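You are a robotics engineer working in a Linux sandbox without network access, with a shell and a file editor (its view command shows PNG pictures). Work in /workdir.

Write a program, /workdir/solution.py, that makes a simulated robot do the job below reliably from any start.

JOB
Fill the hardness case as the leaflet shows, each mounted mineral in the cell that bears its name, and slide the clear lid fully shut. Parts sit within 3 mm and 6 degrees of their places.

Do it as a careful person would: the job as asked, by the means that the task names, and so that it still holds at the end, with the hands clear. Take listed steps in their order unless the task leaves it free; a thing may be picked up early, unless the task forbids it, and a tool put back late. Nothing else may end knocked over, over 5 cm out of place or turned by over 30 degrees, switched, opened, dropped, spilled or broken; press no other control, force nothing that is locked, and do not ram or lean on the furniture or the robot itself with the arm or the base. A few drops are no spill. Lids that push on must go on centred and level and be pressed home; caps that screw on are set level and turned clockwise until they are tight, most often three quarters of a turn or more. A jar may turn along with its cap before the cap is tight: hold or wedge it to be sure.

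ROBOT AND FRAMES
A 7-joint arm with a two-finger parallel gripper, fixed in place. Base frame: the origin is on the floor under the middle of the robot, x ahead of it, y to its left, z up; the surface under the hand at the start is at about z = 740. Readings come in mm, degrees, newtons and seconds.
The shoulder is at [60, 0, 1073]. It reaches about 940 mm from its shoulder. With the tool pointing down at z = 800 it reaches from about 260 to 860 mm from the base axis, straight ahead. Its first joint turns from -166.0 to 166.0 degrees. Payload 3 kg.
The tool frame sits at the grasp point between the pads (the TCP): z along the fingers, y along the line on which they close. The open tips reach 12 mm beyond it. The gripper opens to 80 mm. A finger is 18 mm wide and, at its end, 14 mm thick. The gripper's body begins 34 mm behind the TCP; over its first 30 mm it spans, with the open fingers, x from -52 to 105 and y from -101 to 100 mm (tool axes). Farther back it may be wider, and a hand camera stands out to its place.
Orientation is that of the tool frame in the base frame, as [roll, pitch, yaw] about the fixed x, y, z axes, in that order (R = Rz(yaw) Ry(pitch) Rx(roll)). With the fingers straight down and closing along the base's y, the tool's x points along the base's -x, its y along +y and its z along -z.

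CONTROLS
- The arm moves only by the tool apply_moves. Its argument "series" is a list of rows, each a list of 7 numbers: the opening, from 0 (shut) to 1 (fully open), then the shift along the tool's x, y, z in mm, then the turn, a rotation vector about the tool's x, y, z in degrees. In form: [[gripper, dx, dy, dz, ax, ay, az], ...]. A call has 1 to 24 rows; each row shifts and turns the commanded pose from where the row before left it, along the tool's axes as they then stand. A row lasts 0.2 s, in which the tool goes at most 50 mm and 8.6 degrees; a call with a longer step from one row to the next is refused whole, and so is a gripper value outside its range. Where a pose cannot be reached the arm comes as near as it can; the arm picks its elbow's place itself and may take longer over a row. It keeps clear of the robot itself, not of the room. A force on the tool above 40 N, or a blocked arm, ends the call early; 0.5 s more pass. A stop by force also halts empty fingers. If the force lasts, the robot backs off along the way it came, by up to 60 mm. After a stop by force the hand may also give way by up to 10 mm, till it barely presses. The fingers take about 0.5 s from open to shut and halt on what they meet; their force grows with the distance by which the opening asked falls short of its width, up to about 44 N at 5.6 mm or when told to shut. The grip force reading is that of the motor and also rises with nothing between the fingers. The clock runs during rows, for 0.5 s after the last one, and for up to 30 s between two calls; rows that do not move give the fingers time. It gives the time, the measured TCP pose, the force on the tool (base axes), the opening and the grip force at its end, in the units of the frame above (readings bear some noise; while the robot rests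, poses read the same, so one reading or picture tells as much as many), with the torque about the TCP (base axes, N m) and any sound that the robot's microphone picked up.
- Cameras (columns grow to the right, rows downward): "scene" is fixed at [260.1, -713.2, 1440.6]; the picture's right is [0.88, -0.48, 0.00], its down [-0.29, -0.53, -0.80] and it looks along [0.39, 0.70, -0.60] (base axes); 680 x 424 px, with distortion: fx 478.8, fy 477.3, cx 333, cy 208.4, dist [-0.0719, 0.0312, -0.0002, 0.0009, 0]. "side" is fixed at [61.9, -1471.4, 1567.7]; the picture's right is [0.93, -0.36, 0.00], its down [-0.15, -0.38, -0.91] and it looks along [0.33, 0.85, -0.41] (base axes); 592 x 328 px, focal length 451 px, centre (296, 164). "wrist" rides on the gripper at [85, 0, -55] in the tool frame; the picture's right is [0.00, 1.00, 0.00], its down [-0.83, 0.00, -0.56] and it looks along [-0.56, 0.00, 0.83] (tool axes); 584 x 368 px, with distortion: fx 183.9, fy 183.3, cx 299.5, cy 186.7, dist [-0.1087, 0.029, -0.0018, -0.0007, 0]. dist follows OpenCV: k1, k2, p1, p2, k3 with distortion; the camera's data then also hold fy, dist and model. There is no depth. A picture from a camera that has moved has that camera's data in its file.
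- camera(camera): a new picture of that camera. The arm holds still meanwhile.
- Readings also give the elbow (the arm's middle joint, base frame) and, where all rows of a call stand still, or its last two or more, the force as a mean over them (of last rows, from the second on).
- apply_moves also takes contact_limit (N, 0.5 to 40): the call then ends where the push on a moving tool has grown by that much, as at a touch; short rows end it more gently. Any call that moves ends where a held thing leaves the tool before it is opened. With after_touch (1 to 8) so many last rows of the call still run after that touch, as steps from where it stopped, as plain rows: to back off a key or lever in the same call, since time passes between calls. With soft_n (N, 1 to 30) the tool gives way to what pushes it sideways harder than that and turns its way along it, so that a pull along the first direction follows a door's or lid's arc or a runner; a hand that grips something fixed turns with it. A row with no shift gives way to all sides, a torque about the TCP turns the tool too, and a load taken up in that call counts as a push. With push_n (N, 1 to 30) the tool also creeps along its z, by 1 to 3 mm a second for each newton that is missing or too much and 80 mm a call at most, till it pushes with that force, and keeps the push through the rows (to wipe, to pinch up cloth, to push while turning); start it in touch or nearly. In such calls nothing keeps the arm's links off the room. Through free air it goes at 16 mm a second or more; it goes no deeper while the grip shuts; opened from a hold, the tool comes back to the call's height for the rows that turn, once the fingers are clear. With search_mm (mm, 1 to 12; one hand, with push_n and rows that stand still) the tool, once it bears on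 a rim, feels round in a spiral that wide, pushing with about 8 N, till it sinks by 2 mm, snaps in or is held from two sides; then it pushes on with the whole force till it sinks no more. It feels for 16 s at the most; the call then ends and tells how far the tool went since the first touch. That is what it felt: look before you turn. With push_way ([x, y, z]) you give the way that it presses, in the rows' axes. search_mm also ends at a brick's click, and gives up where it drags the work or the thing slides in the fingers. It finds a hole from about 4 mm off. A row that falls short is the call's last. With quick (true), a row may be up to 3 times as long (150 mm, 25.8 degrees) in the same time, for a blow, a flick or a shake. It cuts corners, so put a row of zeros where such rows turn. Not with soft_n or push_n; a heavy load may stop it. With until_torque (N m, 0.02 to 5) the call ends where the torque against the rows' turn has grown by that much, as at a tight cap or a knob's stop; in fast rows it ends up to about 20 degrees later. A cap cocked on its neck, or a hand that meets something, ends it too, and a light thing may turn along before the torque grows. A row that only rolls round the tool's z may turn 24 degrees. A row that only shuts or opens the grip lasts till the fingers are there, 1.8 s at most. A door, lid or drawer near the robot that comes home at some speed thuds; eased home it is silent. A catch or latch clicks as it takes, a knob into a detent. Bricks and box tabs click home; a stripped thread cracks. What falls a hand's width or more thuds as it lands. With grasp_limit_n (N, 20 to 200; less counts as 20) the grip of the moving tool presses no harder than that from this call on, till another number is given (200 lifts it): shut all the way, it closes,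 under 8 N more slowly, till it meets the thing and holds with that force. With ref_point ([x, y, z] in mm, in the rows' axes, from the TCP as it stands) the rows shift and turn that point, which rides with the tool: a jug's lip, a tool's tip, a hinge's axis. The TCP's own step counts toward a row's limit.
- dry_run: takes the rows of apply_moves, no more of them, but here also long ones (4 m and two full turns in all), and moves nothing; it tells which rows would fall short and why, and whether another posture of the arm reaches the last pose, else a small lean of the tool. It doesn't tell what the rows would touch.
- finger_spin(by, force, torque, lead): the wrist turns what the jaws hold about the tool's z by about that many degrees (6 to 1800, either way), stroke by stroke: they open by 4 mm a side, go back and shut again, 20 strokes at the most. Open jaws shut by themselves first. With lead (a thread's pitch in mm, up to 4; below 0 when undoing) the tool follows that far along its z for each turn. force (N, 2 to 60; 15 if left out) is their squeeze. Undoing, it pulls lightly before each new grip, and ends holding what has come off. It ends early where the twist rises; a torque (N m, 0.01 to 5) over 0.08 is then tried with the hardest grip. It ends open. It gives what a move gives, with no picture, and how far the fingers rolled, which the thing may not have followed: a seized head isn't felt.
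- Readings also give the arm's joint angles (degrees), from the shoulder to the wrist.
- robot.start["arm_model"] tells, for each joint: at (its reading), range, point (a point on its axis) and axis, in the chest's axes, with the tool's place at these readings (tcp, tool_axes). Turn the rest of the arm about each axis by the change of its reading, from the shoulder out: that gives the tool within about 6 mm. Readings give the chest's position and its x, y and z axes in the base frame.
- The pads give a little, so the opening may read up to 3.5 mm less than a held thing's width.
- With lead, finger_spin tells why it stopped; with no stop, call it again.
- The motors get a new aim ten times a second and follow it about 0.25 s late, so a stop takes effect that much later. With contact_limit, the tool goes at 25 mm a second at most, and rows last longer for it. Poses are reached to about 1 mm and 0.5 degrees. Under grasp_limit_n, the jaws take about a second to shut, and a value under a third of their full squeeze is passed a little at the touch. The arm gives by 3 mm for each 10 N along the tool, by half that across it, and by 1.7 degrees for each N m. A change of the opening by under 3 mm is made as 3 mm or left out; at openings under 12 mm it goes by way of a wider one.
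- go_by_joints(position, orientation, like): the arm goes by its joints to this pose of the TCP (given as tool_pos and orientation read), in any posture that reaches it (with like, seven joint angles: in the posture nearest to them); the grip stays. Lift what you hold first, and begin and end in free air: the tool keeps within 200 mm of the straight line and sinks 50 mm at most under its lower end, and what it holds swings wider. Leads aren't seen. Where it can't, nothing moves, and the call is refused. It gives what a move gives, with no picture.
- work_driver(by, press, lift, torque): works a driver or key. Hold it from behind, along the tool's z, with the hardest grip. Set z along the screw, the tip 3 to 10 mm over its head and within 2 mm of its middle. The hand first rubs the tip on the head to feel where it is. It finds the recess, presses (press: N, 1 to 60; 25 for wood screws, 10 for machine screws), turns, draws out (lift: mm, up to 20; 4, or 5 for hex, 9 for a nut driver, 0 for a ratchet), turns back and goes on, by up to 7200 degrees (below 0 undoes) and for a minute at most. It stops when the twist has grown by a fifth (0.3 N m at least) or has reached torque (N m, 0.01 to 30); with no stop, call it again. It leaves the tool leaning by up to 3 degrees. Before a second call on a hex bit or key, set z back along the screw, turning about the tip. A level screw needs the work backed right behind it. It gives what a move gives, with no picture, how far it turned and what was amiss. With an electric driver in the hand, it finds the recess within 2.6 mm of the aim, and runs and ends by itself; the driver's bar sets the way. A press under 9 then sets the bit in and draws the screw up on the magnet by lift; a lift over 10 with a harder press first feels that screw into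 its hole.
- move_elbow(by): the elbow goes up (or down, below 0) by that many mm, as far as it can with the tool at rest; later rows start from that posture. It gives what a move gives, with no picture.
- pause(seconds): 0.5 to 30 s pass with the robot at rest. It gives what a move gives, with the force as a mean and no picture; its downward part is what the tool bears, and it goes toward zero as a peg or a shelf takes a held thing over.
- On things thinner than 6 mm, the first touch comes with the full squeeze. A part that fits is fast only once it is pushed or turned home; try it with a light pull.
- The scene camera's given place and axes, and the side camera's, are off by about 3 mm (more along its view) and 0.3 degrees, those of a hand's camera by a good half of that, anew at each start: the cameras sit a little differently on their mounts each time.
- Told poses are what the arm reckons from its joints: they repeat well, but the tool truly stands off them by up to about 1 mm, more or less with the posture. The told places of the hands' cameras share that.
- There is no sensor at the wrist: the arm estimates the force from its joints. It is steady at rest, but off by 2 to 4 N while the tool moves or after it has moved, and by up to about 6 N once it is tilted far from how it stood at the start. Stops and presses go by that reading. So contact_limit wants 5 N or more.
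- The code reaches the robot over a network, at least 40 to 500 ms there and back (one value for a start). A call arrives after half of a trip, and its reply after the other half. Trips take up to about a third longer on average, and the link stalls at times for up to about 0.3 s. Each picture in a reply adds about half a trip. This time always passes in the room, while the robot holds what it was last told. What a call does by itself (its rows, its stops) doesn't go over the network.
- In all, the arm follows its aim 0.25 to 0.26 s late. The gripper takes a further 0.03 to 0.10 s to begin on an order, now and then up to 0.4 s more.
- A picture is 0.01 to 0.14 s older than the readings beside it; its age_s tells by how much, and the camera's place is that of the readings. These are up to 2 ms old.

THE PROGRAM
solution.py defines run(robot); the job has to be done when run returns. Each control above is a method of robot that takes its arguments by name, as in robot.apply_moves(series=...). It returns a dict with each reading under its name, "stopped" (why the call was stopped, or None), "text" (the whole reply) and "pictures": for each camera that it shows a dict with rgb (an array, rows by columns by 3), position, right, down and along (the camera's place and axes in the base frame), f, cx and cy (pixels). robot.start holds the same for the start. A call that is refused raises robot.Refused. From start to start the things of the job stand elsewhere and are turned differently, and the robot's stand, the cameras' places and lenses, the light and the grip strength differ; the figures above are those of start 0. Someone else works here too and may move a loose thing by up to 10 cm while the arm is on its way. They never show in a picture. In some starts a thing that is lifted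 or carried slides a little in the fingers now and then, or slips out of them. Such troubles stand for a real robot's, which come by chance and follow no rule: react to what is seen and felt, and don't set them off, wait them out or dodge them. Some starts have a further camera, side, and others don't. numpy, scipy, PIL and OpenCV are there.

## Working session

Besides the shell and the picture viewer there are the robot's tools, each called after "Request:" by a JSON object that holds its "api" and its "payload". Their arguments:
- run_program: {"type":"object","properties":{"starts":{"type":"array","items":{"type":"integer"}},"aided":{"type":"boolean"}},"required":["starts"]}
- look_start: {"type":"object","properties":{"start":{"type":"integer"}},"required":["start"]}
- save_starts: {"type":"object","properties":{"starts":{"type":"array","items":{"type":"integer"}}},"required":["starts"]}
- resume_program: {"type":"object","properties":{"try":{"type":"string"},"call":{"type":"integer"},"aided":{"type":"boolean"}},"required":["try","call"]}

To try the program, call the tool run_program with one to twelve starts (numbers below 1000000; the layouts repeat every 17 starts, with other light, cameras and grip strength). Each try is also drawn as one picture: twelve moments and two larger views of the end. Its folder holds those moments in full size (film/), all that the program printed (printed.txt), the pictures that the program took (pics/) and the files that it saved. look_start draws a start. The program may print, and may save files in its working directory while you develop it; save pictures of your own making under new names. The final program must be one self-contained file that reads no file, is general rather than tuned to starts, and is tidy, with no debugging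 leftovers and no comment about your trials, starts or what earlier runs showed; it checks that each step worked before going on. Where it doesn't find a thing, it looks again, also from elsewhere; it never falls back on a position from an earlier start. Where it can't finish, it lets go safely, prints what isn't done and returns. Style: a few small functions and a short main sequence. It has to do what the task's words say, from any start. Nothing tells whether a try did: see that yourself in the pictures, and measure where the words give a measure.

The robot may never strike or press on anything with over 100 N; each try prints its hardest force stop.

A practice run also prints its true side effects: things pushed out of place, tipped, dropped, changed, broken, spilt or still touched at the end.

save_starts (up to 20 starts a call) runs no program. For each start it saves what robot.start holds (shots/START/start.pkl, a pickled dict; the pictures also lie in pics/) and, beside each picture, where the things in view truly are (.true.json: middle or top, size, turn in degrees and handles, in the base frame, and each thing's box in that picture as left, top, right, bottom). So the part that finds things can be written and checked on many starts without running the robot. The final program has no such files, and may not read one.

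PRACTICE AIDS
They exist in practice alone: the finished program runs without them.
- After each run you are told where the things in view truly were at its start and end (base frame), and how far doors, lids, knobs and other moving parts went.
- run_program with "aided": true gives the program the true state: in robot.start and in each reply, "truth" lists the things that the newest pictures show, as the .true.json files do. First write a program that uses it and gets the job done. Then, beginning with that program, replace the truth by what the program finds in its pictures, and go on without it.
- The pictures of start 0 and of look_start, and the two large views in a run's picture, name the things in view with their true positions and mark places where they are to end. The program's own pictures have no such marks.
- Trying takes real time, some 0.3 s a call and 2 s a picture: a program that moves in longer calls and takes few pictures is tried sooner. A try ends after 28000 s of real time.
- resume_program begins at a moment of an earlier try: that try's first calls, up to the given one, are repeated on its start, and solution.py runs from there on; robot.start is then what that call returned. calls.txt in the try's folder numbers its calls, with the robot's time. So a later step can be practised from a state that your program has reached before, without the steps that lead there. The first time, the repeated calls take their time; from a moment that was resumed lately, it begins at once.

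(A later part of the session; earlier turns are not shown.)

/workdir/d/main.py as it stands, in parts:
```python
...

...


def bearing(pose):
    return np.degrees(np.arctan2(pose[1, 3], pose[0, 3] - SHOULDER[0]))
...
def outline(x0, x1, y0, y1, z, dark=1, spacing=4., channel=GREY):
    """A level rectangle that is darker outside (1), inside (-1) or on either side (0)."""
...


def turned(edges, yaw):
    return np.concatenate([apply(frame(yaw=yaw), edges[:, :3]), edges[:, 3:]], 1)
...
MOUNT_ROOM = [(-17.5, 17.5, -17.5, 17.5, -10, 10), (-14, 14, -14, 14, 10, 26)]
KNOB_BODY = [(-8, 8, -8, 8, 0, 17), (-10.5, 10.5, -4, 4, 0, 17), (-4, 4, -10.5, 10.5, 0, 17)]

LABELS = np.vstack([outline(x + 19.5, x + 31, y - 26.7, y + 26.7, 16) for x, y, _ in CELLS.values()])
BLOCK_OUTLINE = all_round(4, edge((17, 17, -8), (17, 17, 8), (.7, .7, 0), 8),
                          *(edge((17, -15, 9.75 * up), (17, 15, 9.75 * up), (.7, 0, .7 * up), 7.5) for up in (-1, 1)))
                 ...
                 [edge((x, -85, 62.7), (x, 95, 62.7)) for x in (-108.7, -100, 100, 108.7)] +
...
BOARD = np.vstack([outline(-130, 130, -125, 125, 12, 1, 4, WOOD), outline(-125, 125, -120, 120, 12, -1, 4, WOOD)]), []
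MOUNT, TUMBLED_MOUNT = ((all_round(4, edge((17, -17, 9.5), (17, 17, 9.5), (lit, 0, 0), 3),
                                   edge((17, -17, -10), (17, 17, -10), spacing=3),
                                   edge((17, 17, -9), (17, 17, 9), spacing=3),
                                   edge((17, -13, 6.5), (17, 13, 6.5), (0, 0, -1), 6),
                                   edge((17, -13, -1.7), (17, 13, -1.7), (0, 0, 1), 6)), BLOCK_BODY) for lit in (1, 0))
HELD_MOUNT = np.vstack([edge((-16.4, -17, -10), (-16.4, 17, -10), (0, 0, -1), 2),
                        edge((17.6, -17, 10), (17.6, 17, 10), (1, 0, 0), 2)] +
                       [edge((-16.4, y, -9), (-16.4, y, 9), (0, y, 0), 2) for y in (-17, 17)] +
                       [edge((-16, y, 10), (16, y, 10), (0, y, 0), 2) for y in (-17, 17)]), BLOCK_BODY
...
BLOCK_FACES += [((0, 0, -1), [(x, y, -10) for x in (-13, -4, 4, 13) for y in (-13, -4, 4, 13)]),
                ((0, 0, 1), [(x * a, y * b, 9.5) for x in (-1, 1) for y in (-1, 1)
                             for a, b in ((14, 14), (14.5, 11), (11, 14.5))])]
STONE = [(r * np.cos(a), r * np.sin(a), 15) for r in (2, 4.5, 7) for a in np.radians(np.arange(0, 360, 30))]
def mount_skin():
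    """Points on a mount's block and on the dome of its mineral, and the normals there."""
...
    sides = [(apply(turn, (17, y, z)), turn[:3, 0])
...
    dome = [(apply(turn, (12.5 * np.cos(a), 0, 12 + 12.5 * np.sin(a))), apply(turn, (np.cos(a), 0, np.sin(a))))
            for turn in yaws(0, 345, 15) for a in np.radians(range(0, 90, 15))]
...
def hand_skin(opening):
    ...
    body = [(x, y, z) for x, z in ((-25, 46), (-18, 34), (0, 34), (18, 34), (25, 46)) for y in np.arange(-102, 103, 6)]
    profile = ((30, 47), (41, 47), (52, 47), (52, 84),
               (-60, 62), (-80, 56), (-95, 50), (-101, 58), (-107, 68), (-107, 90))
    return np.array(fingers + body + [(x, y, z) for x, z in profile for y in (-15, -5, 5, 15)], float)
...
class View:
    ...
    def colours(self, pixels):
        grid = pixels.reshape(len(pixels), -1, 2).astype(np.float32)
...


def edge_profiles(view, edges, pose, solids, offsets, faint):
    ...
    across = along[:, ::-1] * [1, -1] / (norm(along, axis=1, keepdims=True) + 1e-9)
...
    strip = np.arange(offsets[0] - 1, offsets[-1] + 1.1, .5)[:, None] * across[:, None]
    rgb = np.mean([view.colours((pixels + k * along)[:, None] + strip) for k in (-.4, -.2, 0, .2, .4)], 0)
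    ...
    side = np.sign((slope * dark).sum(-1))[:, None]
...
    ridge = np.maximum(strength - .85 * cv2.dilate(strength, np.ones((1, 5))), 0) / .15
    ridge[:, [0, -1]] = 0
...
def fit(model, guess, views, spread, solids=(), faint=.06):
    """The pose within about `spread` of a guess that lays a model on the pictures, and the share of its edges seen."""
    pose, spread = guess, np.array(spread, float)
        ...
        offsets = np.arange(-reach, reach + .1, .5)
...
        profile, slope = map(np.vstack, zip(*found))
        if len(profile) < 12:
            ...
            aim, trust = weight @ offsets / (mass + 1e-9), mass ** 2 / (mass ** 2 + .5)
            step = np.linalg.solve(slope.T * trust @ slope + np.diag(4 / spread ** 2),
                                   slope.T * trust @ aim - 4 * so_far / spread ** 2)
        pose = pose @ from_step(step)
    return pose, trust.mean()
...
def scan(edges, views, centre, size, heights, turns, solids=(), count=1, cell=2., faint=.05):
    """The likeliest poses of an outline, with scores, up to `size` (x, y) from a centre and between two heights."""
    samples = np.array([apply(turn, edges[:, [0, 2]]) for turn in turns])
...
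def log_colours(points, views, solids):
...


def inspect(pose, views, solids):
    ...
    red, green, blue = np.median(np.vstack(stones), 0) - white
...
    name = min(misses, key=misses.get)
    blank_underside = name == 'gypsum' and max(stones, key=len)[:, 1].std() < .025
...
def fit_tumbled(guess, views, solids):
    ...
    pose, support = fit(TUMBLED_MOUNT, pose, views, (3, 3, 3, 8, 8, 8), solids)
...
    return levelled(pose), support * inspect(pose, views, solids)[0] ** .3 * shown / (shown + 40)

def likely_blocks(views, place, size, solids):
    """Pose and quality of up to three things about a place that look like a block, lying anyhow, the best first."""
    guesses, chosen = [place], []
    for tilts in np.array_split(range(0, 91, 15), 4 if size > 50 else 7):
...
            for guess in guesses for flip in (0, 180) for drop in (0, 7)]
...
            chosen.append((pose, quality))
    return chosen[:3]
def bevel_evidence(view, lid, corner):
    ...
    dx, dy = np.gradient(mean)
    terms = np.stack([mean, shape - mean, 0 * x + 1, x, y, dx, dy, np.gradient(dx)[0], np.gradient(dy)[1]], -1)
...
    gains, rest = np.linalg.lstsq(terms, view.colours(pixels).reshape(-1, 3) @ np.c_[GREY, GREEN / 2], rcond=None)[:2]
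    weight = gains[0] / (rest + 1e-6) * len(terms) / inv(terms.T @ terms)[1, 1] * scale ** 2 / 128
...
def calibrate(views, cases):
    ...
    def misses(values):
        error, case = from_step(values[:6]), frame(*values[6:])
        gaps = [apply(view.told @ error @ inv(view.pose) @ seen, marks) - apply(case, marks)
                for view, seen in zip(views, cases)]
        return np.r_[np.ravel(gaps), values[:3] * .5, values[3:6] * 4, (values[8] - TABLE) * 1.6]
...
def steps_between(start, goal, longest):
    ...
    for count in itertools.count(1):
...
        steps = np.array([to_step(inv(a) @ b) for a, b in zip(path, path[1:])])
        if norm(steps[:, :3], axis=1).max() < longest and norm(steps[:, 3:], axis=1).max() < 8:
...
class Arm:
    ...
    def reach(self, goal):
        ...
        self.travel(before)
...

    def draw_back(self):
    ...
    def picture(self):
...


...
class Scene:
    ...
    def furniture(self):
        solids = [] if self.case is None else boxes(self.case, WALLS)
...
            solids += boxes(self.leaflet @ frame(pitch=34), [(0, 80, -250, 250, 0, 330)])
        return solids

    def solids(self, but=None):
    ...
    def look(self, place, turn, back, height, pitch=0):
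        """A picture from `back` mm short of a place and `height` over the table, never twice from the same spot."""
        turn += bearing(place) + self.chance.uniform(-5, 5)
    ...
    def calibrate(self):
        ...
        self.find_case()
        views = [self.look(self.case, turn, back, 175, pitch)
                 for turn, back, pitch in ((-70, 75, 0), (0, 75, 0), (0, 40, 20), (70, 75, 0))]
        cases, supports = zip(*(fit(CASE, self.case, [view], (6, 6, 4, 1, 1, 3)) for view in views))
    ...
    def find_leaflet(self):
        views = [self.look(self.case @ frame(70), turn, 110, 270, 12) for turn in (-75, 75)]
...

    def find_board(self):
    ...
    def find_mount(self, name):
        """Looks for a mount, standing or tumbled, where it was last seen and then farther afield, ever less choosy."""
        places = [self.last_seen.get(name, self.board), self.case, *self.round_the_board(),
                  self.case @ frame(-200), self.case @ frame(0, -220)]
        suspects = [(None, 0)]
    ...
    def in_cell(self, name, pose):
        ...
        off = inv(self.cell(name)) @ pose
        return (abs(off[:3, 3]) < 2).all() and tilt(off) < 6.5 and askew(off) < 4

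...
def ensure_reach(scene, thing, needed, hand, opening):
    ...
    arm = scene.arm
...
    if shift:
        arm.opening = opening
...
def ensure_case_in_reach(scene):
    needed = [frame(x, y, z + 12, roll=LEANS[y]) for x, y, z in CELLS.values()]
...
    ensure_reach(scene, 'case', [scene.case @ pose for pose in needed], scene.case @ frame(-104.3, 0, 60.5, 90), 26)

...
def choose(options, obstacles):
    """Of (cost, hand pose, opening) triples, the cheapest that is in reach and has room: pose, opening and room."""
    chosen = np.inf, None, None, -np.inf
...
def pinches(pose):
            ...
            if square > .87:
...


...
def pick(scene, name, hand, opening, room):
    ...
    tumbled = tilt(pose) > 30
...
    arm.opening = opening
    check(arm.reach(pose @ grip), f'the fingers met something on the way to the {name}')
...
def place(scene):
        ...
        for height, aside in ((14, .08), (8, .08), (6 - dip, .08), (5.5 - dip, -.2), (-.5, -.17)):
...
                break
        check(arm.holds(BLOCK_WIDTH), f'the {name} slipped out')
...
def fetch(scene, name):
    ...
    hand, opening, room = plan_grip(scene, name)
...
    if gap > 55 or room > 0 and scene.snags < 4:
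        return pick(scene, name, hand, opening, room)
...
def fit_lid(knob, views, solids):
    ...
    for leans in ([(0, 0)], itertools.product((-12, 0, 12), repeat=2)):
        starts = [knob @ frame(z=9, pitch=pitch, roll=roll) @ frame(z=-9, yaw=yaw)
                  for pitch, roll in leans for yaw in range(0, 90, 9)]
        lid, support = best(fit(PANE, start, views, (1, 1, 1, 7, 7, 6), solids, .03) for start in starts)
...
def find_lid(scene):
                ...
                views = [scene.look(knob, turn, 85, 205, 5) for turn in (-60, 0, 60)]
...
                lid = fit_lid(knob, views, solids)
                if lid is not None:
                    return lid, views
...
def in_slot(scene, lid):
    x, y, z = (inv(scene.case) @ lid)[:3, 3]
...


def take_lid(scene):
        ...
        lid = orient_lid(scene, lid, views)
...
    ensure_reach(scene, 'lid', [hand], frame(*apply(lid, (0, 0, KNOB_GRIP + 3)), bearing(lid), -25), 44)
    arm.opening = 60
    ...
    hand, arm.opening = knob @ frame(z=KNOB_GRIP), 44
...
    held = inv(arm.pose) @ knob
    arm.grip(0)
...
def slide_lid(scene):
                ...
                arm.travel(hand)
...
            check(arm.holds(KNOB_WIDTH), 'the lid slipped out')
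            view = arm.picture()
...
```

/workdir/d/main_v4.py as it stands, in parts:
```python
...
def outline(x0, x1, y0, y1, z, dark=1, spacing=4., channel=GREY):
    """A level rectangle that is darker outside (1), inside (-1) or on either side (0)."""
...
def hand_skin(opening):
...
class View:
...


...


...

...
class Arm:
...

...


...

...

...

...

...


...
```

```bash
cd /workdir/d; wc -l main.py; awk 'length>120' main.py | wc -l; cp main.py main_v4.py; cat > e42.py <<'E'
import ed
R=ed.rep
ed.between("    return np.vstack([edge((x, y0, z), (x, y1, z), (out, 0, 0)","def turned(",'''    sides = [((x, y0, z), (x, y1, z), (out, 0, 0)) for x, out in ((x0, -dark), (x1, dark))]
    sides += [((x0, y, z), (x1, y, z), (0, out, 0)) for y, out in ((y0, -dark), (y1, dark))]
    return np.vstack([edge(*side, spacing, channel) for side in sides])


''')
R('''                 [edge((-95, y, z), (95, y, z)) for y, z in ((108.7, 62.7), (100, 62.7), (-100, 52.8), (-108.7, 52.8))]), WALLS
''','''                 [edge((-95, y, 62.7), (95, y, 62.7)) for y in (108.7, 100)] +
                 [edge((-95, y, 52.8), (95, y, 52.8)) for y in (-100, -108.7)]), WALLS
''')
ed.between("MOUNT, TUMBLED_MOUNT = (","                       [edge((-16.4, y, -9)",'''MOUNT, TUMBLED_MOUNT = ((all_round(4, edge((17, -17, 9.5), (17, 17, 9.5), (lit, 0, 0), 3),
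                                   edge((17, -17, -10), (17, 17, -10), spacing=3),
                                   edge((17, 17, -9), (17, 17, 9), spacing=3),
                                   edge((17, -13, 6.5), (17, 13, 6.5), (0, 0, -1), 6),
                                   edge((17, -13, -1.7), (17, 13, -1.7), (0, 0, 1), 6)), BLOCK_BODY) for lit in (1, 0))
HELD_MOUNT = np.vstack([edge((-16.4, -17, -10), (-16.4, 17, -10), (0, 0, -1), 2),
                        edge((17.6, -17, 10), (17.6, 17, 10), (1, 0, 0), 2)] +
''')
R('''for y in (-1, 1) for a, b in ((14, 14), (14.5, 11), (11, 14.5))])]''','''for y in (-1, 1)
                             for a, b in ((14, 14), (14.5, 11), (11, 14.5))])]''')
R("KNOB_BODY\n\n\n# Points on the blank","KNOB_BODY\n\n# Points on the blank")
R('''    sides = [(apply(turn, (17, y, z)), turn[:3, 0])
             for turn in yaws(0, 270, 90) for y in np.linspace(-17, 17, 13) for z in np.linspace(-10, 10, 8)]
    ends = [((x, y, 10 * up), (0, 0, up)) for up in (-1, 1) for x, y in itertools.product(np.linspace(-17, 17, 13), repeat=2)]
''','''    across = np.linspace(-17, 17, 13)
    sides = [(apply(turn, (17, y, z)), turn[:3, 0])
             for turn in yaws(0, 270, 90) for y in across for z in np.linspace(-10, 10, 8)]
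    ends = [((x, y, 10 * up), (0, 0, up)) for up in (-1, 1) for x in across for y in across]
''')
R('''    profile = ((30, 47), (41, 47), (52, 47), (52, 84), (-60, 62), (-80, 56)''','''    profile = ((30, 47), (41, 47), (52, 47), (52, 84),
               (-60, 62), (-80, 56)''')
R('''        return cv2.remap(self.rgb, grid, None, cv2.INTER_LINEAR, borderMode=cv2.BORDER_REPLICATE).reshape(*pixels.shape[:-1], 3)
''','''        colours = cv2.remap(self.rgb, grid, None, cv2.INTER_LINEAR, borderMode=cv2.BORDER_REPLICATE)
        return colours.reshape(*pixels.shape[:-1], 3)
''')
R('''    slope = np.stack([((view.pixels(apply(pose, points + .1 * axis)) - pixels) * across).sum(-1) * 10 for axis in np.eye(3)], -1)
''','''    nudged = [view.pixels(apply(pose, points + .1 * axis)) for axis in np.eye(3)]
    slope = ((nudged - pixels) * across).sum(-1).T * 10
''')
R('''    strength = np.where(side == 0, np.sqrt((fall ** 2).mean(-1)), np.maximum((fall * channel[:, None]).sum(-1) * side, 0))
''','''    sided = np.maximum((fall * channel[:, None]).sum(-1) * side, 0)
    strength = np.where(side == 0, np.sqrt((fall ** 2).mean(-1)), sided)
''')
R("The pose about `spread` from the guess that lays a model on the pictures, and the share of its edges seen there.","The pose within about `spread` of a guess that lays a model on the pictures, and the share of its edges seen.")
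R('''        found = [edge_profiles(view, model[0], pose, boxes(pose, model[1]) + list(solids), offsets, faint) for view in views]
''','''        cover = boxes(pose, model[1]) + list(solids)
        found = [edge_profiles(view, model[0], pose, cover, offsets, faint) for view in views]
''')
R('''            step = np.linalg.solve(slope.T * trust @ slope + np.diag(4 / spread ** 2), slope.T * trust @ aim - 4 * so_far / spread ** 2)
''','''            step = np.linalg.solve(slope.T * trust @ slope + np.diag(4 / spread ** 2),
                                   slope.T * trust @ aim - 4 * so_far / spread ** 2)
''')
R("The likeliest poses of an outline up to `size` (x, y) from a centre, between two heights over the table, with their scores.","The likeliest poses of an outline, with scores, up to `size` (x, y) from a centre and between two heights.")
R('''    return np.vstack([np.zeros((0, 3))] + [np.log(view.colours(view.pixels(points)) + 5)[view.sees(points, solids)] for view in views])
''','''    seen = [view.colours(view.pixels(points))[view.sees(points, solids)] for view in views]
    return np.log(np.vstack([np.zeros((0, 3))] + seen) + 5)
''')
R('''    misses = {name: norm((np.array([red - green, blue - green, green]) - tint) * [1, 1, .35]) for name, tint in TINTS.items()}
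''','''    colour = np.array([red - green, blue - green, green])
    misses = {name: norm((colour - tint) * [1, 1, .35]) for name, tint in TINTS.items()}
''')
R('''    shown = sum(view.sees(apply(pose, TUMBLED_MOUNT[0][:, 0]), solids + boxes(pose, BLOCK_BODY)).sum() for view in views)
''','''    points = apply(pose, TUMBLED_MOUNT[0][:, 0])
    shown = sum(view.sees(points, solids + boxes(pose, BLOCK_BODY)).sum() for view in views)
''')
R("Pose and quality of up to three things about a place that look like a block, lying anyhow; the best come first.","Pose and quality of up to three things about a place that look like a block, lying anyhow, the best first.")
ed.between("        guesses += [guess for guess, _ in scan(BLOCK_OUTLINE","            chosen.append((pose, quality))",'''        found = scan(BLOCK_OUTLINE, views, place, (size, size), (10, 55), tumbles(*tilts), solids, 1 + size // 40, 3)
        guesses += [guess for guess, _ in found]
    fits = [fit_tumbled(frame(z=-drop) @ guess @ frame(roll=flip), views, solids)
            for guess in guesses for flip in (0, 180) for drop in (0, 7)]
    for pose, quality in sorted(fits, key=lambda each: -each[1]):
        distinct = all(apart(pose, other) > 25 for other, _ in chosen)
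        if quality > .33 and distinct and clearance(pose[None, :3, 3], solids) > 2.5:
''')
R('''    terms = np.stack([mean, shape - mean, 0 * x + 1, x, y, dx, dy, np.gradient(dx)[0], np.gradient(dy)[1]], -1).reshape(-1, 9)
''','''    terms = np.stack([mean, shape - mean, 0 * x + 1, x, y, dx, dy, np.gradient(dx)[0], np.gradient(dy)[1]], -1)
    terms = terms.reshape(-1, 9)
''')
R('''apply(case, marks) for view, seen in zip(views, cases)]''','''apply(case, marks)
                for view, seen in zip(views, cases)]''')
R('''        path = [drawn_in(frame(*point), limit) @ FLIP for point in np.linspace(coordinates(start), coordinates(goal), count + 1)]
''','''        line = np.linspace(coordinates(start), coordinates(goal), count + 1)
        path = [drawn_in(frame(*point), limit) @ FLIP for point in line]
''')
R('''        return self.move(before, 5, contact_limit=8) and self.move(goal, 5, contact_limit=8) or apart(self.pose, goal) < 3
''','''        return all(self.move(pose, 5, contact_limit=8) for pose in (before, goal)) or apart(self.pose, goal) < 3
''')
R('''        return View(self.robot.camera(camera='wrist')['pictures']['wrist'], self.pose, self.reply['opening'], self.camera_error)
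''','''        picture = self.robot.camera(camera='wrist')['pictures']['wrist']
        return View(picture, self.pose, self.reply['opening'], self.camera_error)
''')
R('''        return solids + ([] if self.leaflet is None else boxes(self.leaflet @ frame(pitch=34), [(0, 80, -250, 250, 0, 330)]))
''','''        if self.leaflet is not None:
            solids += boxes(self.leaflet @ frame(pitch=34), [(0, 80, -250, 250, 0, 330)])
        return solids
''')
R("A picture from `back` mm short of a place and `height` over the table, never twice from quite the same spot.","A picture from `back` mm short of a place and `height` over the table, never twice from the same spot.")
R('''        views = [self.look(self.case, turn, back, 175, pitch) for turn, back, pitch in''','''        views = [self.look(self.case, turn, back, 175, pitch)
                 for turn, back, pitch in''')
R('''        self.leaflet = scan(LEAFLET_FOOT, views, self.case @ frame(220), (100, 180), (0, 0), yaws(-12, 12, 1.5), self.solids(), cell=3)[0][0]
''','''        behind, turns = self.case @ frame(220), yaws(-12, 12, 1.5)
        self.leaflet, _ = scan(LEAFLET_FOOT, views, behind, (100, 180), (0, 0), turns, self.solids(), cell=3)[0]
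''')
R('''*self.round_the_board(), self.case @ frame(-200), self.case @ frame(0, -220)]''','''*self.round_the_board(),
                  self.case @ frame(-200), self.case @ frame(0, -220)]''')
R('''    shift = next((shift for shift in range(0, 150, 5) if all(stretch(frame(-shift) @ pose) < REACH for pose in needed)), 150)
''','''    shifts = [shift for shift in range(0, 150, 5) if all(stretch(frame(-shift) @ pose) < REACH for pose in needed)]
    shift = min(shifts, default=150)
''')
R('''for x, y, z in CELLS.values()] + [frame(0, LID_STAGES[0][0], LID_LEVEL + KNOB_GRIP)]
''','''for x, y, z in CELLS.values()]
    needed.append(frame(0, LID_STAGES[0][0], LID_LEVEL + KNOB_GRIP))
''')
R("Of (cost, hand pose, opening) triples, the cheapest that is in reach and has room: pose, opening and room in mm.","Of (cost, hand pose, opening) triples, the cheapest that is in reach and has room: pose, opening and room.")
R('''                yield cost + 400 * (1 - square) + 2 * abs(shift) - 4 * depth, hand @ frame(shift, (low + high) / 2, tips + 12), high - low + 6
''','''                grip = hand @ frame(shift, (low + high) / 2, tips + 12)
                yield cost + 400 * (1 - square) + 2 * abs(shift) - 4 * depth, grip, high - low + 6
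''')
R('''    check(support > .45 and (tumbled or inspect(pose, [view], solids)[1] in (name, None)), f'the {name} is not where it was')
''','''    right_one = tumbled or inspect(pose, [view], solids)[1] in (name, None)
    check(support > .45 and right_one, f'the {name} is not where it was')
''')
R('''            arm.aim = arm.pose
            if not arm.move(scene.case @ target(height, aside) @ inv(scene.held), 6 if height > 10 else 2, contact_limit=6) and aside > 0:
''','''            arm.aim, hand = arm.pose, scene.case @ target(height, aside) @ inv(scene.held)
            if not arm.move(hand, 6 if height > 10 else 2, contact_limit=6) and aside > 0:
''')
R('''    gap, neighbour = min([(apart(pose, scene.loose[name]), other) for other, pose in scene.poses(name).items()], default=(np.inf, None))
''','''    gaps = [(apart(pose, scene.loose[name]), other) for other, pose in scene.poses(name).items()]
    gap, neighbour = min(gaps, default=(np.inf, None))
''')
R('''frame(z=-9, yaw=yaw) for pitch, roll in leans''','''frame(z=-9, yaw=yaw)
                  for pitch, roll in leans''')
R('''                lid = fit_lid(scan(KNOB_TOP, views, knob, (70, 70), (4, 74), [frame()], solids, faint=.15)[0][0], views, solids)
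''','''                knob, _ = scan(KNOB_TOP, views, knob, (70, 70), (4, 74), [frame()], solids, faint=.15)[0]
                lid = fit_lid(knob, views, solids)
''')
R('''    return abs(x) < 5 and y > -190 and abs(z - LID_LEVEL + 2) < 5 and abs((heading(lid) - heading(scene.case) + 45) % 90 - 45) < 5
''','''    return abs(x) < 5 and y > -190 and abs(z - LID_LEVEL + 2) < 5 and askew(inv(scene.case) @ lid) < 5
''')
R("abs((heading(off) + 45) % 90 - 45) < 4","askew(off) < 4")
R('''def bearing(pose):''','''def askew(pose):
    """How far the heading is from a whole number of quarter turns."""
    return abs((heading(pose) + 45) % 90 - 45)


def bearing(pose):''')
R('''    hand = min((lid @ frame(z=KNOB_GRIP, yaw=turn) for turn in (0, 180)), key=lambda hand: abs(coordinates(hand)[3] - 80))
''','''    grips = [lid @ frame(z=KNOB_GRIP, yaw=turn) for turn in (0, 180)]
    hand = min(grips, key=lambda grip: abs(coordinates(grip)[3] - 80))
''')
R('''    check(arm.move(hand, 5, contact_limit=8) or apart(arm.pose, hand) < 2, 'the fingers met something on the way to the knob')
''','''    arrived = arm.move(hand, 5, contact_limit=8) or apart(arm.pose, hand) < 2
    check(arrived, 'the fingers met something on the way to the knob')
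''')
R('''            else:
                check(arm.move(hand, 5, contact_limit=14) or y > LID_SHUT, arm.reply['stopped'] or 'the slot is out of reach')
''','''            elif not arm.move(hand, 5, contact_limit=14):
                check(y > LID_SHUT, arm.reply['stopped'] or 'the slot is out of reach')
''')
ed.save()
E
python e42.py && awk 'length>120 {print NR": "$0}' main.py; wc -l main.py
cat > s20.py <<'E'
import importlib.util, numpy as np, ast, re, sys
def mod(p):
    s=importlib.util.spec_from_file_location(p[:-3],p); m=importlib.util.module_from_spec(s); s.loader.exec_module(m); return m
a,b=mod('main_v4.py'),mod('main.py')
for n in ('CASE','BOARD','MOUNT','TUMBLED_MOUNT','HELD_MOUNT','KNOB','PANE'): print(n,np.array_equal(getattr(a,n)[0],getattr(b,n)[0]),end='; ')
print(all(np.array_equal(x,y) for x,y in zip(a.mount_skin(),b.mount_skin())), np.array_equal(a.hand_skin(40),b.hand_skin(40)))
src=open('main.py').read(); T=ast.parse(src)
names=[n.name for n in ast.walk(T) if isinstance(n,(ast.FunctionDef,ast.ClassDef))]+[t.id for n in T.body if isinstance(n,ast.Assign) for t in ast.walk(n) if isinstance(t,ast.Name) and t.id.isupper()]
print('unused:',[n for n in set(names) if len(re.findall(r'\b'+n+r'\b',src))<2])
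E
export OMP_NUM_THREADS=1; python s20.py; cat dl.py
```

```text
1116 main.py
46
1157 main.py
CASE True; BOARD True; MOUNT True; TUMBLED_MOUNT True; HELD_MOUNT True; KNOB True; PANE True; True True
unused: ['run']
import pickle,glob,sys
sys.path.insert(0,'/workdir/w')
from main import *
from ds import sheet
np.set_printoptions(suppress=True,linewidth=200,precision=1)
def load(run):
    L=pickle.load(open(f'/workdir/runs/{run}/log.pkl','rb'))
    return L
def V(e):
    return View({**e['pic'],'rgb':cv2.imdecode(e['pic']['rgb'],1)},e['hand'],e['opening'],e['err'])
def C(P): return np.r_[P[:3,3],Rotation.from_matrix(P[:3,:3]).as_euler('xyz',degrees=True)[::-1]].round(1)
def drops(pat='010_*'):
    for d in sorted(glob.glob('/workdir/runs/'+pat)):
        L=load(d.split('/')[-1])
        for e in L:
            if 'drop' in e: yield d.split('/')[-1],e['drop'],e['truth'],[V(L[i]) for i in e['drop']['ids']]
def crop(v,p,items=(),k=3,r=45):
    im=cv2.resize(v.picture['rgb'],None,fx=k,fy=k,interpolation=cv2.INTER_CUBIC)
    for model,pose in items:
        P=apply(pose,model[0][:,0]); ok=v.sees(P,boxes(pose,model[1]))
        for (u,w) in ((v.pixels(P)+.5)*k-.5)[ok]: cv2.circle(im,(int(u*16),int(w*16)),14,(0,255,0),-1,cv2.LINE_AA,4)
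    c=(v.pixels(np.array(p,float))+.5)*k
    return cv2.getRectSubPix(im,(2*r*k,2*r*k),(float(c[0]),float(c[1])))[::-1,::-1]
```

```bash
cd /workdir/d; cp main.py main_v5.py; ./build.sh
```

```text
built
```

Request:
{"api": "run_program", "payload": {"starts": [32,33,34,35,36,37,38,39,40,41], "aided": true}}

```text
start 32: the program ran to its end; ended at 633 s after 415 calls; force stops 0; side effects: none; picture: runs/021_start32/film.png
truly, at the start (base frame, mm): hardness case middle [669.0, 14.0, 771.0], turned -87.0 degrees; mounted talc middle [763.0, 279.0, 768.0], turned 56.0 degrees; mounted gypsum middle [595.0, 264.0, 766.0], turned 16.0 degrees; mounted calcite middle [592.0, 322.0, 765.0], turned -175.0 degrees; mounted fluorite middle [762.0, 339.0, 766.0], turned 67.0 degrees; mounted apatite middle [537.0, 431.0, 758.0], turned -91.0 degrees; mounted orthoclase middle [620.0, 199.0, 766.0], turned -68.0 degrees; mounted quartz middle [808.0, 433.0, 757.0], turned 15.0 degrees; mounted topaz middle [697.0, 436.0, 759.0], turned -77.0 degrees; mounted corundum middle [722.0, 195.0, 766.0], turned -40.0 degrees; sliding lid middle [632.0, -354.0, 768.0], turned -124.0 degrees; lid board middle [678.0, -268.0, 748.0], turned -87.0 degrees
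truly, at the end (base frame, mm): hardness case middle [670.0, 14.0, 771.0], turned -87.0 degrees; mounted talc middle [724.0, 75.0, 769.0], turned 3.0 degrees; mounted gypsum middle [728.0, 17.0, 767.0], turned -88.0 degrees; mounted calcite middle [731.0, -40.0, 766.0], turned 3.0 degrees; mounted fluorite middle [667.0, 71.0, 767.0], turned 3.0 degrees; mounted apatite middle [670.0, 14.0, 768.0], turned -177.0 degrees; mounted orthoclase middle [673.0, -43.0, 767.0], turned -177.0 degrees; mounted quartz middle [610.0, 69.0, 767.0], turned 93.0 degrees; mounted topaz middle [613.0, 11.0, 769.0], turned 93.0 degrees; mounted corundum middle [614.0, -46.0, 768.0], turned -87.0 degrees; sliding lid middle [670.0, 10.0, 805.0], turned -87.0 degrees; hardness case leaflet middle [955.0, 73.0, 873.0], turned -97.0 degrees; mineral board middle [680.0, 280.0, 746.0], turned -90.0 degrees; lid board middle [678.0, -268.0, 748.0], turned -87.0 degrees
Setback: stopped in row 9: the held thing left the tool; the commanded pose is now the measured one
Setback: stopped in row 6: the held thing left the tool; the commanded pose is now the measured one
Setback: stopped in row 3: the held thing left the tool; the commanded pose is now the measured one
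Setback: stopped in row 14: the held thing left the tool; the commanded pose is now the measured one
Done: all nine minerals sit in their cells and the lid is shut.

start 33: the program ran to its end; ended at 624 s after 394 calls; force stops 0; side effects: none; picture: runs/021_start33/film.png
truly, at the start (base frame, mm): hardness case middle [660.0, -29.0, 771.0], turned -92.0 degrees; mounted talc middle [605.0, 143.0, 768.0], turned -141.0 degrees; mounted gypsum middle [665.0, 381.0, 757.0], turned -5.0 degrees; mounted calcite middle [536.0, 305.0, 765.0], turned 74.0 degrees; mounted fluorite middle [555.0, 218.0, 766.0], turned -65.0 degrees; mounted apatite middle [722.0, 288.0, 767.0], turned 96.0 degrees; mounted orthoclase middle [537.0, 158.0, 766.0], turned 30.0 degrees; mounted quartz middle [719.0, 176.0, 766.0], turned -78.0 degrees; mounted topaz middle [571.0, 378.0, 759.0], turned 100.0 degrees; mounted corundum middle [612.0, 300.0, 766.0], turned -34.0 degrees; sliding lid middle [588.0, -387.0, 768.0], turned -6.0 degrees; mineral board middle [630.0, 230.0, 746.0], turned -90.0 degrees
truly, at the end (base frame, mm): hardness case middle [660.0, -29.0, 771.0], turned -92.0 degrees; mounted talc middle [720.0, 27.0, 769.0], turned 178.0 degrees; mounted gypsum middle [718.0, -30.0, 767.0], turned -91.0 degrees; mounted calcite middle [716.0, -88.0, 766.0], turned -1.0 degrees; mounted fluorite middle [662.0, 29.0, 767.0], turned -92.0 degrees; mounted apatite middle [660.0, -29.0, 768.0], turned -1.0 degrees; mounted orthoclase middle [658.0, -87.0, 767.0], turned -1.0 degrees; mounted quartz middle [603.0, 31.0, 767.0], turned 178.0 degrees; mounted topaz middle [602.0, -28.0, 769.0], turned -1.0 degrees; mounted corundum middle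 [601.0, -85.0, 768.0], turned -92.0 degrees; sliding lid middle [659.0, -33.0, 805.0], turned 88.0 degrees; hardness case leaflet middle [914.0, -81.0, 873.0], turned -85.0 degrees; mineral board middle [630.0, 230.0, 746.0], turned -90.0 degrees; lid board middle [630.0, -300.0, 748.0], turned -90.0 degrees
Setback: stopped in row 5: the held thing left the tool; the commanded pose is now the measured one
Setback: stopped in row 5: the held thing left the tool; the commanded pose is now the measured one
Setback: stopped in row 5: the held thing left the tool; the commanded pose is now the measured one
Setback: stopped in row 7: the held thing left the tool; the commanded pose is now the measured one
Done: all nine minerals sit in their cells and the lid is shut.

start 34: the program ran to its end; ended at 675 s after 493 calls; force stops 0; side effects: none; picture: runs/021_start34/film.png
truly, at the start (base frame, mm): hardness case middle [680.0, -22.0, 771.0], turned -91.0 degrees; mounted talc middle [680.0, 154.0, 768.0], turned -86.0 degrees; mounted gypsum middle [758.0, 306.0, 766.0], turned -97.0 degrees; mounted calcite middle [538.0, 377.0, 756.0], turned 171.0 degrees; mounted fluorite middle [779.0, 183.0, 766.0], turned -10.0 degrees; mounted apatite middle [674.0, 296.0, 767.0], turned -179.0 degrees; mounted orthoclase middle [586.0, 220.0, 766.0], turned 2.0 degrees; mounted quartz middle [615.0, 318.0, 766.0], turned -166.0 degrees; mounted topaz middle [669.0, 389.0, 759.0], turned 60.0 degrees; mounted corundum middle [670.0, 203.0, 766.0], turned 83.0 degrees; sliding lid middle [653.0, -316.0, 769.0], turned 9.0 degrees; lid board middle [645.0, -287.0, 748.0], turned -89.0 degrees
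truly, at the end (base frame, mm): hardness case middle [680.0, -22.0, 771.0], turned -91.0 degrees; mounted talc middle [739.0, 35.0, 769.0], turned 179.0 degrees; mounted gypsum middle [739.0, -23.0, 767.0], turned 179.0 degrees; mounted calcite middle [738.0, -80.0, 766.0], turned 89.0 degrees; mounted fluorite middle [681.0, 36.0, 767.0], turned -91.0 degrees; mounted apatite middle [681.0, -23.0, 768.0], turned 179.0 degrees; mounted orthoclase middle [679.0, -79.0, 767.0], turned -91.0 degrees; mounted quartz middle [623.0, 36.0, 767.0], turned 89.0 degrees; mounted topaz middle [622.0, -21.0, 769.0], turned -1.0 degrees; mounted corundum middle [621.0, -79.0, 768.0], turned -90.0 degrees; sliding lid middle [680.0, -26.0, 805.0], turned 89.0 degrees; hardness case leaflet middle [955.0, -29.0, 873.0], turned -85.0 degrees; mineral board middle [680.0, 230.0, 746.0], turned -90.0 degrees; lid board middle [645.0, -287.0, 748.0], turned -89.0 degrees
Setback: stopped in row 6: the held thing left the tool; the commanded pose is now the measured one
Setback: the corundum slipped out
Setback: stopped in row 6: the held thing left the tool; the commanded pose is now the measured one
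Setback: stopped in row 4: the held thing left the tool; the commanded pose is now the measured one
Done: all nine minerals sit in their cells and the lid is shut.

start 35: the program ran to its end; ended at 553 s after 375 calls; force stops 0; side effects: none; picture: runs/021_start35/film.png
truly, at the start (base frame, mm): hardness case middle [562.0, 19.0, 771.0], turned -95.0 degrees; mounted talc middle [772.0, 431.0, 759.0], turned 119.0 degrees; mounted gypsum middle [541.0, 427.0, 757.0], turned 83.0 degrees; mounted calcite middle [574.0, 281.0, 765.0], turned -145.0 degrees; mounted fluorite middle [708.0, 204.0, 766.0], turned -81.0 degrees; mounted apatite middle [724.0, 369.0, 767.0], turned -105.0 degrees; mounted orthoclase middle [598.0, 195.0, 766.0], turned 85.0 degrees; mounted quartz middle [732.0, 295.0, 766.0], turned -79.0 degrees; mounted topaz middle [534.0, 368.0, 768.0], turned -67.0 degrees; mounted corundum middle [656.0, 224.0, 766.0], turned -92.0 degrees; sliding lid middle [502.0, -333.0, 769.0], turned 14.0 degrees
truly, at the end (base frame, mm): hardness case middle [562.0, 20.0, 771.0], turned -95.0 degrees; mounted talc middle [625.0, 72.0, 769.0], turned -6.0 degrees; mounted gypsum middle [621.0, 14.0, 767.0], turned -5.0 degrees; mounted calcite middle [616.0, -43.0, 766.0], turned 175.0 degrees; mounted fluorite middle [568.0, 77.0, 767.0], turned -95.0 degrees; mounted apatite middle [563.0, 20.0, 768.0], turned 174.0 degrees; mounted orthoclase middle [558.0, -37.0, 767.0], turned -5.0 degrees; mounted quartz middle [510.0, 82.0, 767.0], turned 175.0 degrees; mounted topaz middle [505.0, 24.0, 769.0], turned 175.0 degrees; mounted corundum middle [500.0, -32.0, 768.0], turned 175.0 degrees; sliding lid middle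 [563.0, 16.0, 805.0], turned 85.0 degrees; mineral board middle [630.0, 280.0, 746.0], turned -90.0 degrees; lid board middle [594.0, -297.0, 748.0], turned -87.0 degrees; hardness case leaflet middle [909.0, 148.0, 873.0], turned -86.0 degrees
Setback: stopped in row 4: the held thing left the tool; the commanded pose is now the measured one
Done: all nine minerals sit in their cells and the lid is shut.

start 36: the program ran to its end; ended at 967 s after 684 calls; force stops 0; side effects: none; picture: runs/021_start36/film.png
truly, at the start (base frame, mm): hardness case middle [751.0, -28.0, 771.0], turned -88.0 degrees; mounted talc middle [730.0, 154.0, 768.0], turned -86.0 degrees; mounted gypsum middle [825.0, 304.0, 766.0], turned -97.0 degrees; mounted calcite middle [652.0, 230.0, 765.0], turned -88.0 degrees; mounted fluorite middle [726.0, 284.0, 766.0], turned -63.0 degrees; mounted apatite middle [828.0, 380.0, 758.0], turned -122.0 degrees; mounted orthoclase middle [652.0, 154.0, 766.0], turned -84.0 degrees; mounted quartz middle [808.0, 184.0, 766.0], turned -108.0 degrees; mounted topaz middle [710.0, 226.0, 768.0], turned 6.0 degrees; mounted corundum middle [675.0, 385.0, 757.0], turned 93.0 degrees; sliding lid middle [713.0, -408.0, 767.0], turned 10.0 degrees; mineral board middle [730.0, 230.0, 746.0], turned -90.0 degrees
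truly, at the end (base frame, mm): hardness case middle [761.0, -7.0, 771.0], turned -77.0 degrees; mounted talc middle [804.0, 62.0, 769.0], turned 13.0 degrees; mounted gypsum middle [817.0, 5.0, 767.0], turned -168.0 degrees; mounted calcite middle [829.0, -51.0, 766.0], turned -78.0 degrees; mounted fluorite middle [749.0, 49.0, 767.0], turned -167.0 degrees; mounted apatite middle [761.0, -7.0, 768.0], turned -167.0 degrees; mounted orthoclase middle [773.0, -63.0, 767.0], turned -167.0 degrees; mounted quartz middle [692.0, 36.0, 767.0], turned -167.0 degrees; mounted topaz middle [705.0, -20.0, 769.0], turned -78.0 degrees; mounted corundum middle [716.0, -76.0, 768.0], turned 13.0 degrees; sliding lid middle [801.0, -194.0, 788.0], turned 88.0 degrees; lid board middle [717.0, -312.0, 748.0], turned -103.0 degrees; hardness case leaflet middle [1031.0, -44.0, 873.0], turned -89.0 degrees
Setback: stopped in row 6: the held thing left the tool; the commanded pose is now the measured one
Setback: stopped in row 2: the held thing left the tool; the commanded pose is now the measured one
Setback: stopped in row 7: the held thing left the tool; the commanded pose is now the measured one
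Setback: stopped in row 6: the held thing left the tool; the commanded pose is now the measured one
Setback: stopped in row 4: the held thing left the tool; the commanded pose is now the measured one
Setback: stopped in row 5: the held thing left the tool; the commanded pose is now the measured one
Setback: the case has moved
Setback: the case has moved
Setback: the case has moved
Setback: the case has moved
Setback: the case has moved
Setback: the slot is out of reach
Setback: the slot is out of reach
Setback: the slot is out of reach
Not done: the slot is out of reach. Minerals not in their cells: none. The lid is not shut.

start 37: the program ran to its end; ended at 852 s after 487 calls; force stops 0; side effects: none; picture: runs/021_start37/film.png
truly, at the start (base frame, mm): hardness case middle [629.0, 17.0, 771.0], turned -90.0 degrees; mounted talc middle [658.0, 315.0, 768.0], turned 89.0 degrees; mounted gypsum middle [591.0, 439.0, 757.0], turned 33.0 degrees; mounted calcite middle [576.0, 317.0, 765.0], turned -75.0 degrees; mounted fluorite middle [708.0, 204.0, 766.0], turned -81.0 degrees; mounted apatite middle [715.0, 359.0, 767.0], turned 153.0 degrees; mounted orthoclase middle [552.0, 204.0, 766.0], turned -84.0 degrees; mounted quartz middle [767.0, 437.0, 757.0], turned 54.0 degrees; mounted topaz middle [492.0, 428.0, 759.0], turned -46.0 degrees; mounted corundum middle [523.0, 262.0, 766.0], turned -179.0 degrees; sliding lid middle [551.0, -285.0, 769.0], turned 109.0 degrees; mineral board middle [630.0, 280.0, 746.0], turned -90.0 degrees
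truly, at the end (base frame, mm): hardness case middle [629.0, 18.0, 771.0], turned -90.0 degrees; mounted talc middle [687.0, 75.0, 769.0], turned 0.0 degrees; mounted gypsum middle [686.0, 17.0, 767.0], turned -90.0 degrees; mounted calcite middle [687.0, -39.0, 766.0], turned -180.0 degrees; mounted fluorite middle [629.0, 75.0, 767.0], turned -180.0 degrees; mounted apatite middle [629.0, 17.0, 768.0], turned 90.0 degrees; mounted orthoclase middle [630.0, -40.0, 767.0], turned -180.0 degrees; mounted quartz middle [571.0, 75.0, 767.0], turned 0.0 degrees; mounted topaz middle [571.0, 17.0, 769.0], turned -180.0 degrees; mounted corundum middle [572.0, -40.0, 768.0], turned 90.0 degrees; sliding lid middle [629.0, 14.0, 805.0], turned 90.0 degrees; hardness case leaflet middle [894.0, 14.0, 873.0], turned -92.0 degrees; mineral board middle [630.0, 280.0, 746.0], turned -90.0 degrees; lid board middle [607.0, -267.0, 748.0], turned -95.0 degrees
Setback: the fingers missed the talc
Setback: stopped in row 6: the held thing left the tool; the commanded pose is now the measured one
Setback: stopped in row 5: the held thing left the tool; the commanded pose is now the measured one
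Setback: the quartz slipped out
Done: all nine minerals sit in their cells and the lid is shut.

start 38: the program ran to its end; ended at 497 s after 324 calls; force stops 0; side effects: none; picture: runs/021_start38/film.png
truly, at the start (base frame, mm): hardness case middle [614.0, 6.0, 771.0], turned -89.0 degrees; mounted talc middle [640.0, 438.0, 759.0], turned -72.0 degrees; mounted gypsum middle [763.0, 430.0, 757.0], turned -87.0 degrees; mounted calcite middle [579.0, 434.0, 756.0], turned 178.0 degrees; mounted fluorite middle [647.0, 192.0, 766.0], turned -90.0 degrees; mounted apatite middle [542.0, 368.0, 767.0], turned -160.0 degrees; mounted orthoclase middle [562.0, 224.0, 766.0], turned -17.0 degrees; mounted quartz middle [653.0, 339.0, 766.0], turned -35.0 degrees; mounted topaz middle [562.0, 296.0, 768.0], turned -115.0 degrees; mounted corundum middle [729.0, 357.0, 766.0], turned -166.0 degrees; sliding lid middle [581.0, -334.0, 769.0], turned 33.0 degrees; mineral board middle [630.0, 280.0, 746.0], turned -90.0 degrees
truly, at the end (base frame, mm): hardness case middle [614.0, 7.0, 771.0], turned -89.0 degrees; mounted talc middle [671.0, 66.0, 769.0], turned -179.0 degrees; mounted gypsum middle [672.0, 7.0, 767.0], turned -89.0 degrees; mounted calcite middle [673.0, -51.0, 766.0], turned 92.0 degrees; mounted fluorite middle [613.0, 64.0, 767.0], turned -179.0 degrees; mounted apatite middle [614.0, 6.0, 768.0], turned 91.0 degrees; mounted orthoclase middle [615.0, -51.0, 767.0], turned -89.0 degrees; mounted quartz middle [554.0, 64.0, 767.0], turned -88.0 degrees; mounted topaz middle [556.0, 5.0, 769.0], turned -179.0 degrees; mounted corundum middle [557.0, -52.0, 768.0], turned -179.0 degrees; sliding lid middle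 [615.0, 3.0, 805.0], turned 91.0 degrees; hardness case leaflet middle [874.0, 131.0, 873.0], turned -90.0 degrees; mineral board middle [630.0, 280.0, 746.0], turned -90.0 degrees; lid board middle [624.0, -271.0, 748.0], turned -96.0 degrees
Done: all nine minerals sit in their cells and the lid is shut.

start 39: the program ran to its end; ended at 523 s after 326 calls; force stops 0; side effects: none; picture: runs/021_start39/film.png
truly, at the start (base frame, mm): hardness case middle [667.0, -37.0, 771.0], turned -91.0 degrees; mounted talc middle [674.0, 319.0, 768.0], turned -33.0 degrees; mounted gypsum middle [734.0, 387.0, 757.0], turned 66.0 degrees; mounted calcite middle [578.0, 251.0, 765.0], turned 79.0 degrees; mounted fluorite middle [764.0, 173.0, 766.0], turned -108.0 degrees; mounted apatite middle [568.0, 378.0, 758.0], turned -114.0 degrees; mounted orthoclase middle [606.0, 144.0, 766.0], turned 31.0 degrees; mounted quartz middle [741.0, 250.0, 766.0], turned -4.0 degrees; mounted topaz middle [583.0, 306.0, 768.0], turned 21.0 degrees; mounted corundum middle [700.0, 145.0, 766.0], turned 155.0 degrees; sliding lid middle [662.0, -378.0, 769.0], turned 153.0 degrees; mineral board middle [680.0, 230.0, 746.0], turned -90.0 degrees; lid board middle [678.0, -322.0, 748.0], turned -99.0 degrees
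truly, at the end (base frame, mm): hardness case middle [666.0, -37.0, 771.0], turned -91.0 degrees; mounted talc middle [726.0, 19.0, 769.0], turned -91.0 degrees; mounted gypsum middle [724.0, -38.0, 767.0], turned -2.0 degrees; mounted calcite middle [724.0, -96.0, 766.0], turned -2.0 degrees; mounted fluorite middle [668.0, 21.0, 767.0], turned 179.0 degrees; mounted apatite middle [667.0, -37.0, 768.0], turned 178.0 degrees; mounted orthoclase middle [665.0, -94.0, 767.0], turned -2.0 degrees; mounted quartz middle [610.0, 23.0, 767.0], turned -91.0 degrees; mounted topaz middle [609.0, -36.0, 769.0], turned -92.0 degrees; mounted corundum middle [608.0, -93.0, 768.0], turned 89.0 degrees; sliding lid middle [666.0, -41.0, 805.0], turned 89.0 degrees; hardness case leaflet middle [963.0, -62.0, 873.0], turned -84.0 degrees; mineral board middle [680.0, 230.0, 746.0], turned -90.0 degrees; lid board middle [678.0, -322.0, 748.0], turned -99.0 degrees
Done: all nine minerals sit in their cells and the lid is shut.

start 40: the program ran to its end; ended at 636 s after 436 calls; force stops 0; side effects: none; picture: runs/021_start40/film.png
truly, at the start (base frame, mm): hardness case middle [709.0, 19.0, 771.0], turned -94.0 degrees; mounted talc middle [592.0, 228.0, 768.0], turned -160.0 degrees; mounted gypsum middle [733.0, 280.0, 766.0], turned -11.0 degrees; mounted calcite middle [638.0, 347.0, 765.0], turned 95.0 degrees; mounted fluorite middle [758.0, 204.0, 766.0], turned -81.0 degrees; mounted apatite middle [697.0, 338.0, 767.0], turned 74.0 degrees; mounted orthoclase middle [766.0, 343.0, 766.0], turned -117.0 degrees; mounted quartz middle [701.0, 436.0, 757.0], turned -92.0 degrees; mounted topaz middle [580.0, 374.0, 768.0], turned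 42.0 degrees; mounted corundum middle [596.0, 433.0, 757.0], turned -98.0 degrees; sliding lid middle [565.0, -309.0, 769.0], turned 125.0 degrees; mineral board middle [680.0, 280.0, 746.0], turned -90.0 degrees
truly, at the end (base frame, mm): hardness case middle [709.0, 20.0, 771.0], turned -94.0 degrees; mounted talc middle [772.0, 72.0, 769.0], turned 86.0 degrees; mounted gypsum middle [767.0, 14.0, 767.0], turned -94.0 degrees; mounted calcite middle [763.0, -42.0, 766.0], turned -4.0 degrees; mounted fluorite middle [714.0, 77.0, 767.0], turned 176.0 degrees; mounted apatite middle [710.0, 19.0, 768.0], turned -4.0 degrees; mounted orthoclase middle [705.0, -38.0, 767.0], turned 84.0 degrees; mounted quartz middle [656.0, 81.0, 767.0], turned 176.0 degrees; mounted topaz middle [652.0, 23.0, 769.0], turned -4.0 degrees; mounted corundum middle [648.0, -33.0, 768.0], turned 176.0 degrees; sliding lid middle [709.0, 16.0, 805.0], turned 86.0 degrees; hardness case leaflet middle [957.0, -81.0, 873.0], turned -88.0 degrees; mineral board middle [680.0, 280.0, 746.0], turned -90.0 degrees; lid board middle [652.0, -292.0, 748.0], turned -95.0 degrees
Setback: stopped in row 5: the held thing left the tool; the commanded pose is now the measured one
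Setback: stopped in row 13: the held thing left the tool; the commanded pose is now the measured one
Setback: stopped in row 7: the held thing left the tool; the commanded pose is now the measured one
Setback: the knob is not seen between the fingers
Done: all nine minerals sit in their cells and the lid is shut.

start 41: the program ran to its end; ended at 654 s after 477 calls; force stops 0; side effects: none; picture: runs/021_start41/film.png
truly, at the start (base frame, mm): hardness case middle [559.0, -80.0, 771.0], turned -84.0 degrees; mounted talc middle [631.0, 94.0, 768.0], turned 37.0 degrees; mounted gypsum middle [696.0, 266.0, 766.0], turned -179.0 degrees; mounted calcite middle [566.0, 166.0, 765.0], turned -88.0 degrees; mounted fluorite middle [750.0, 170.0, 766.0], turned -83.0 degrees; mounted apatite middle [494.0, 333.0, 758.0], turned 71.0 degrees; mounted orthoclase middle [566.0, 90.0, 766.0], turned -84.0 degrees; mounted quartz middle [487.0, 151.0, 757.0], turned -128.0 degrees; mounted topaz middle [637.0, 171.0, 768.0], turned -173.0 degrees; mounted corundum middle [608.0, 336.0, 757.0], turned 94.0 degrees; sliding lid middle [695.0, -449.0, 769.0], turned -165.0 degrees; lid board middle [624.0, -390.0, 748.0], turned -78.0 degrees
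truly, at the end (base frame, mm): hardness case middle [557.0, 233.0, 771.0], turned -89.0 degrees; mounted talc middle [613.0, 293.0, 769.0], turned 1.0 degrees; mounted gypsum middle [615.0, 235.0, 767.0], turned 91.0 degrees; mounted calcite middle [617.0, 177.0, 766.0], turned -179.0 degrees; mounted fluorite middle [556.0, 292.0, 767.0], turned -179.0 degrees; mounted apatite middle [557.0, 233.0, 768.0], turned 2.0 degrees; mounted orthoclase middle [559.0, 176.0, 767.0], turned -179.0 degrees; mounted quartz middle [497.0, 290.0, 767.0], turned 2.0 degrees; mounted topaz middle [499.0, 231.0, 769.0], turned 92.0 degrees; mounted corundum middle [501.0, 174.0, 768.0], turned 1.0 degrees; sliding lid middle [562.0, 20.0, 752.0], turned -89.0 degrees; hardness case leaflet middle [918.0, -72.0, 873.0], turned -89.0 degrees; lid board middle [624.0, -390.0, 748.0], turned -78.0 degrees
Setback: stopped in row 17: the held thing left the tool; the commanded pose is now the measured one
Setback: the case has moved
Setback: the case has moved
Setback: the case has moved
Setback: the case has moved
Setback: the slot is out of reach
Setback: the slot is out of reach
Setback: the case has moved
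Setback: the case has moved
Setback: the case has moved
Setback: the case has moved
Not done: the case has moved. Minerals not in their cells: none. The lid is not shut.
```

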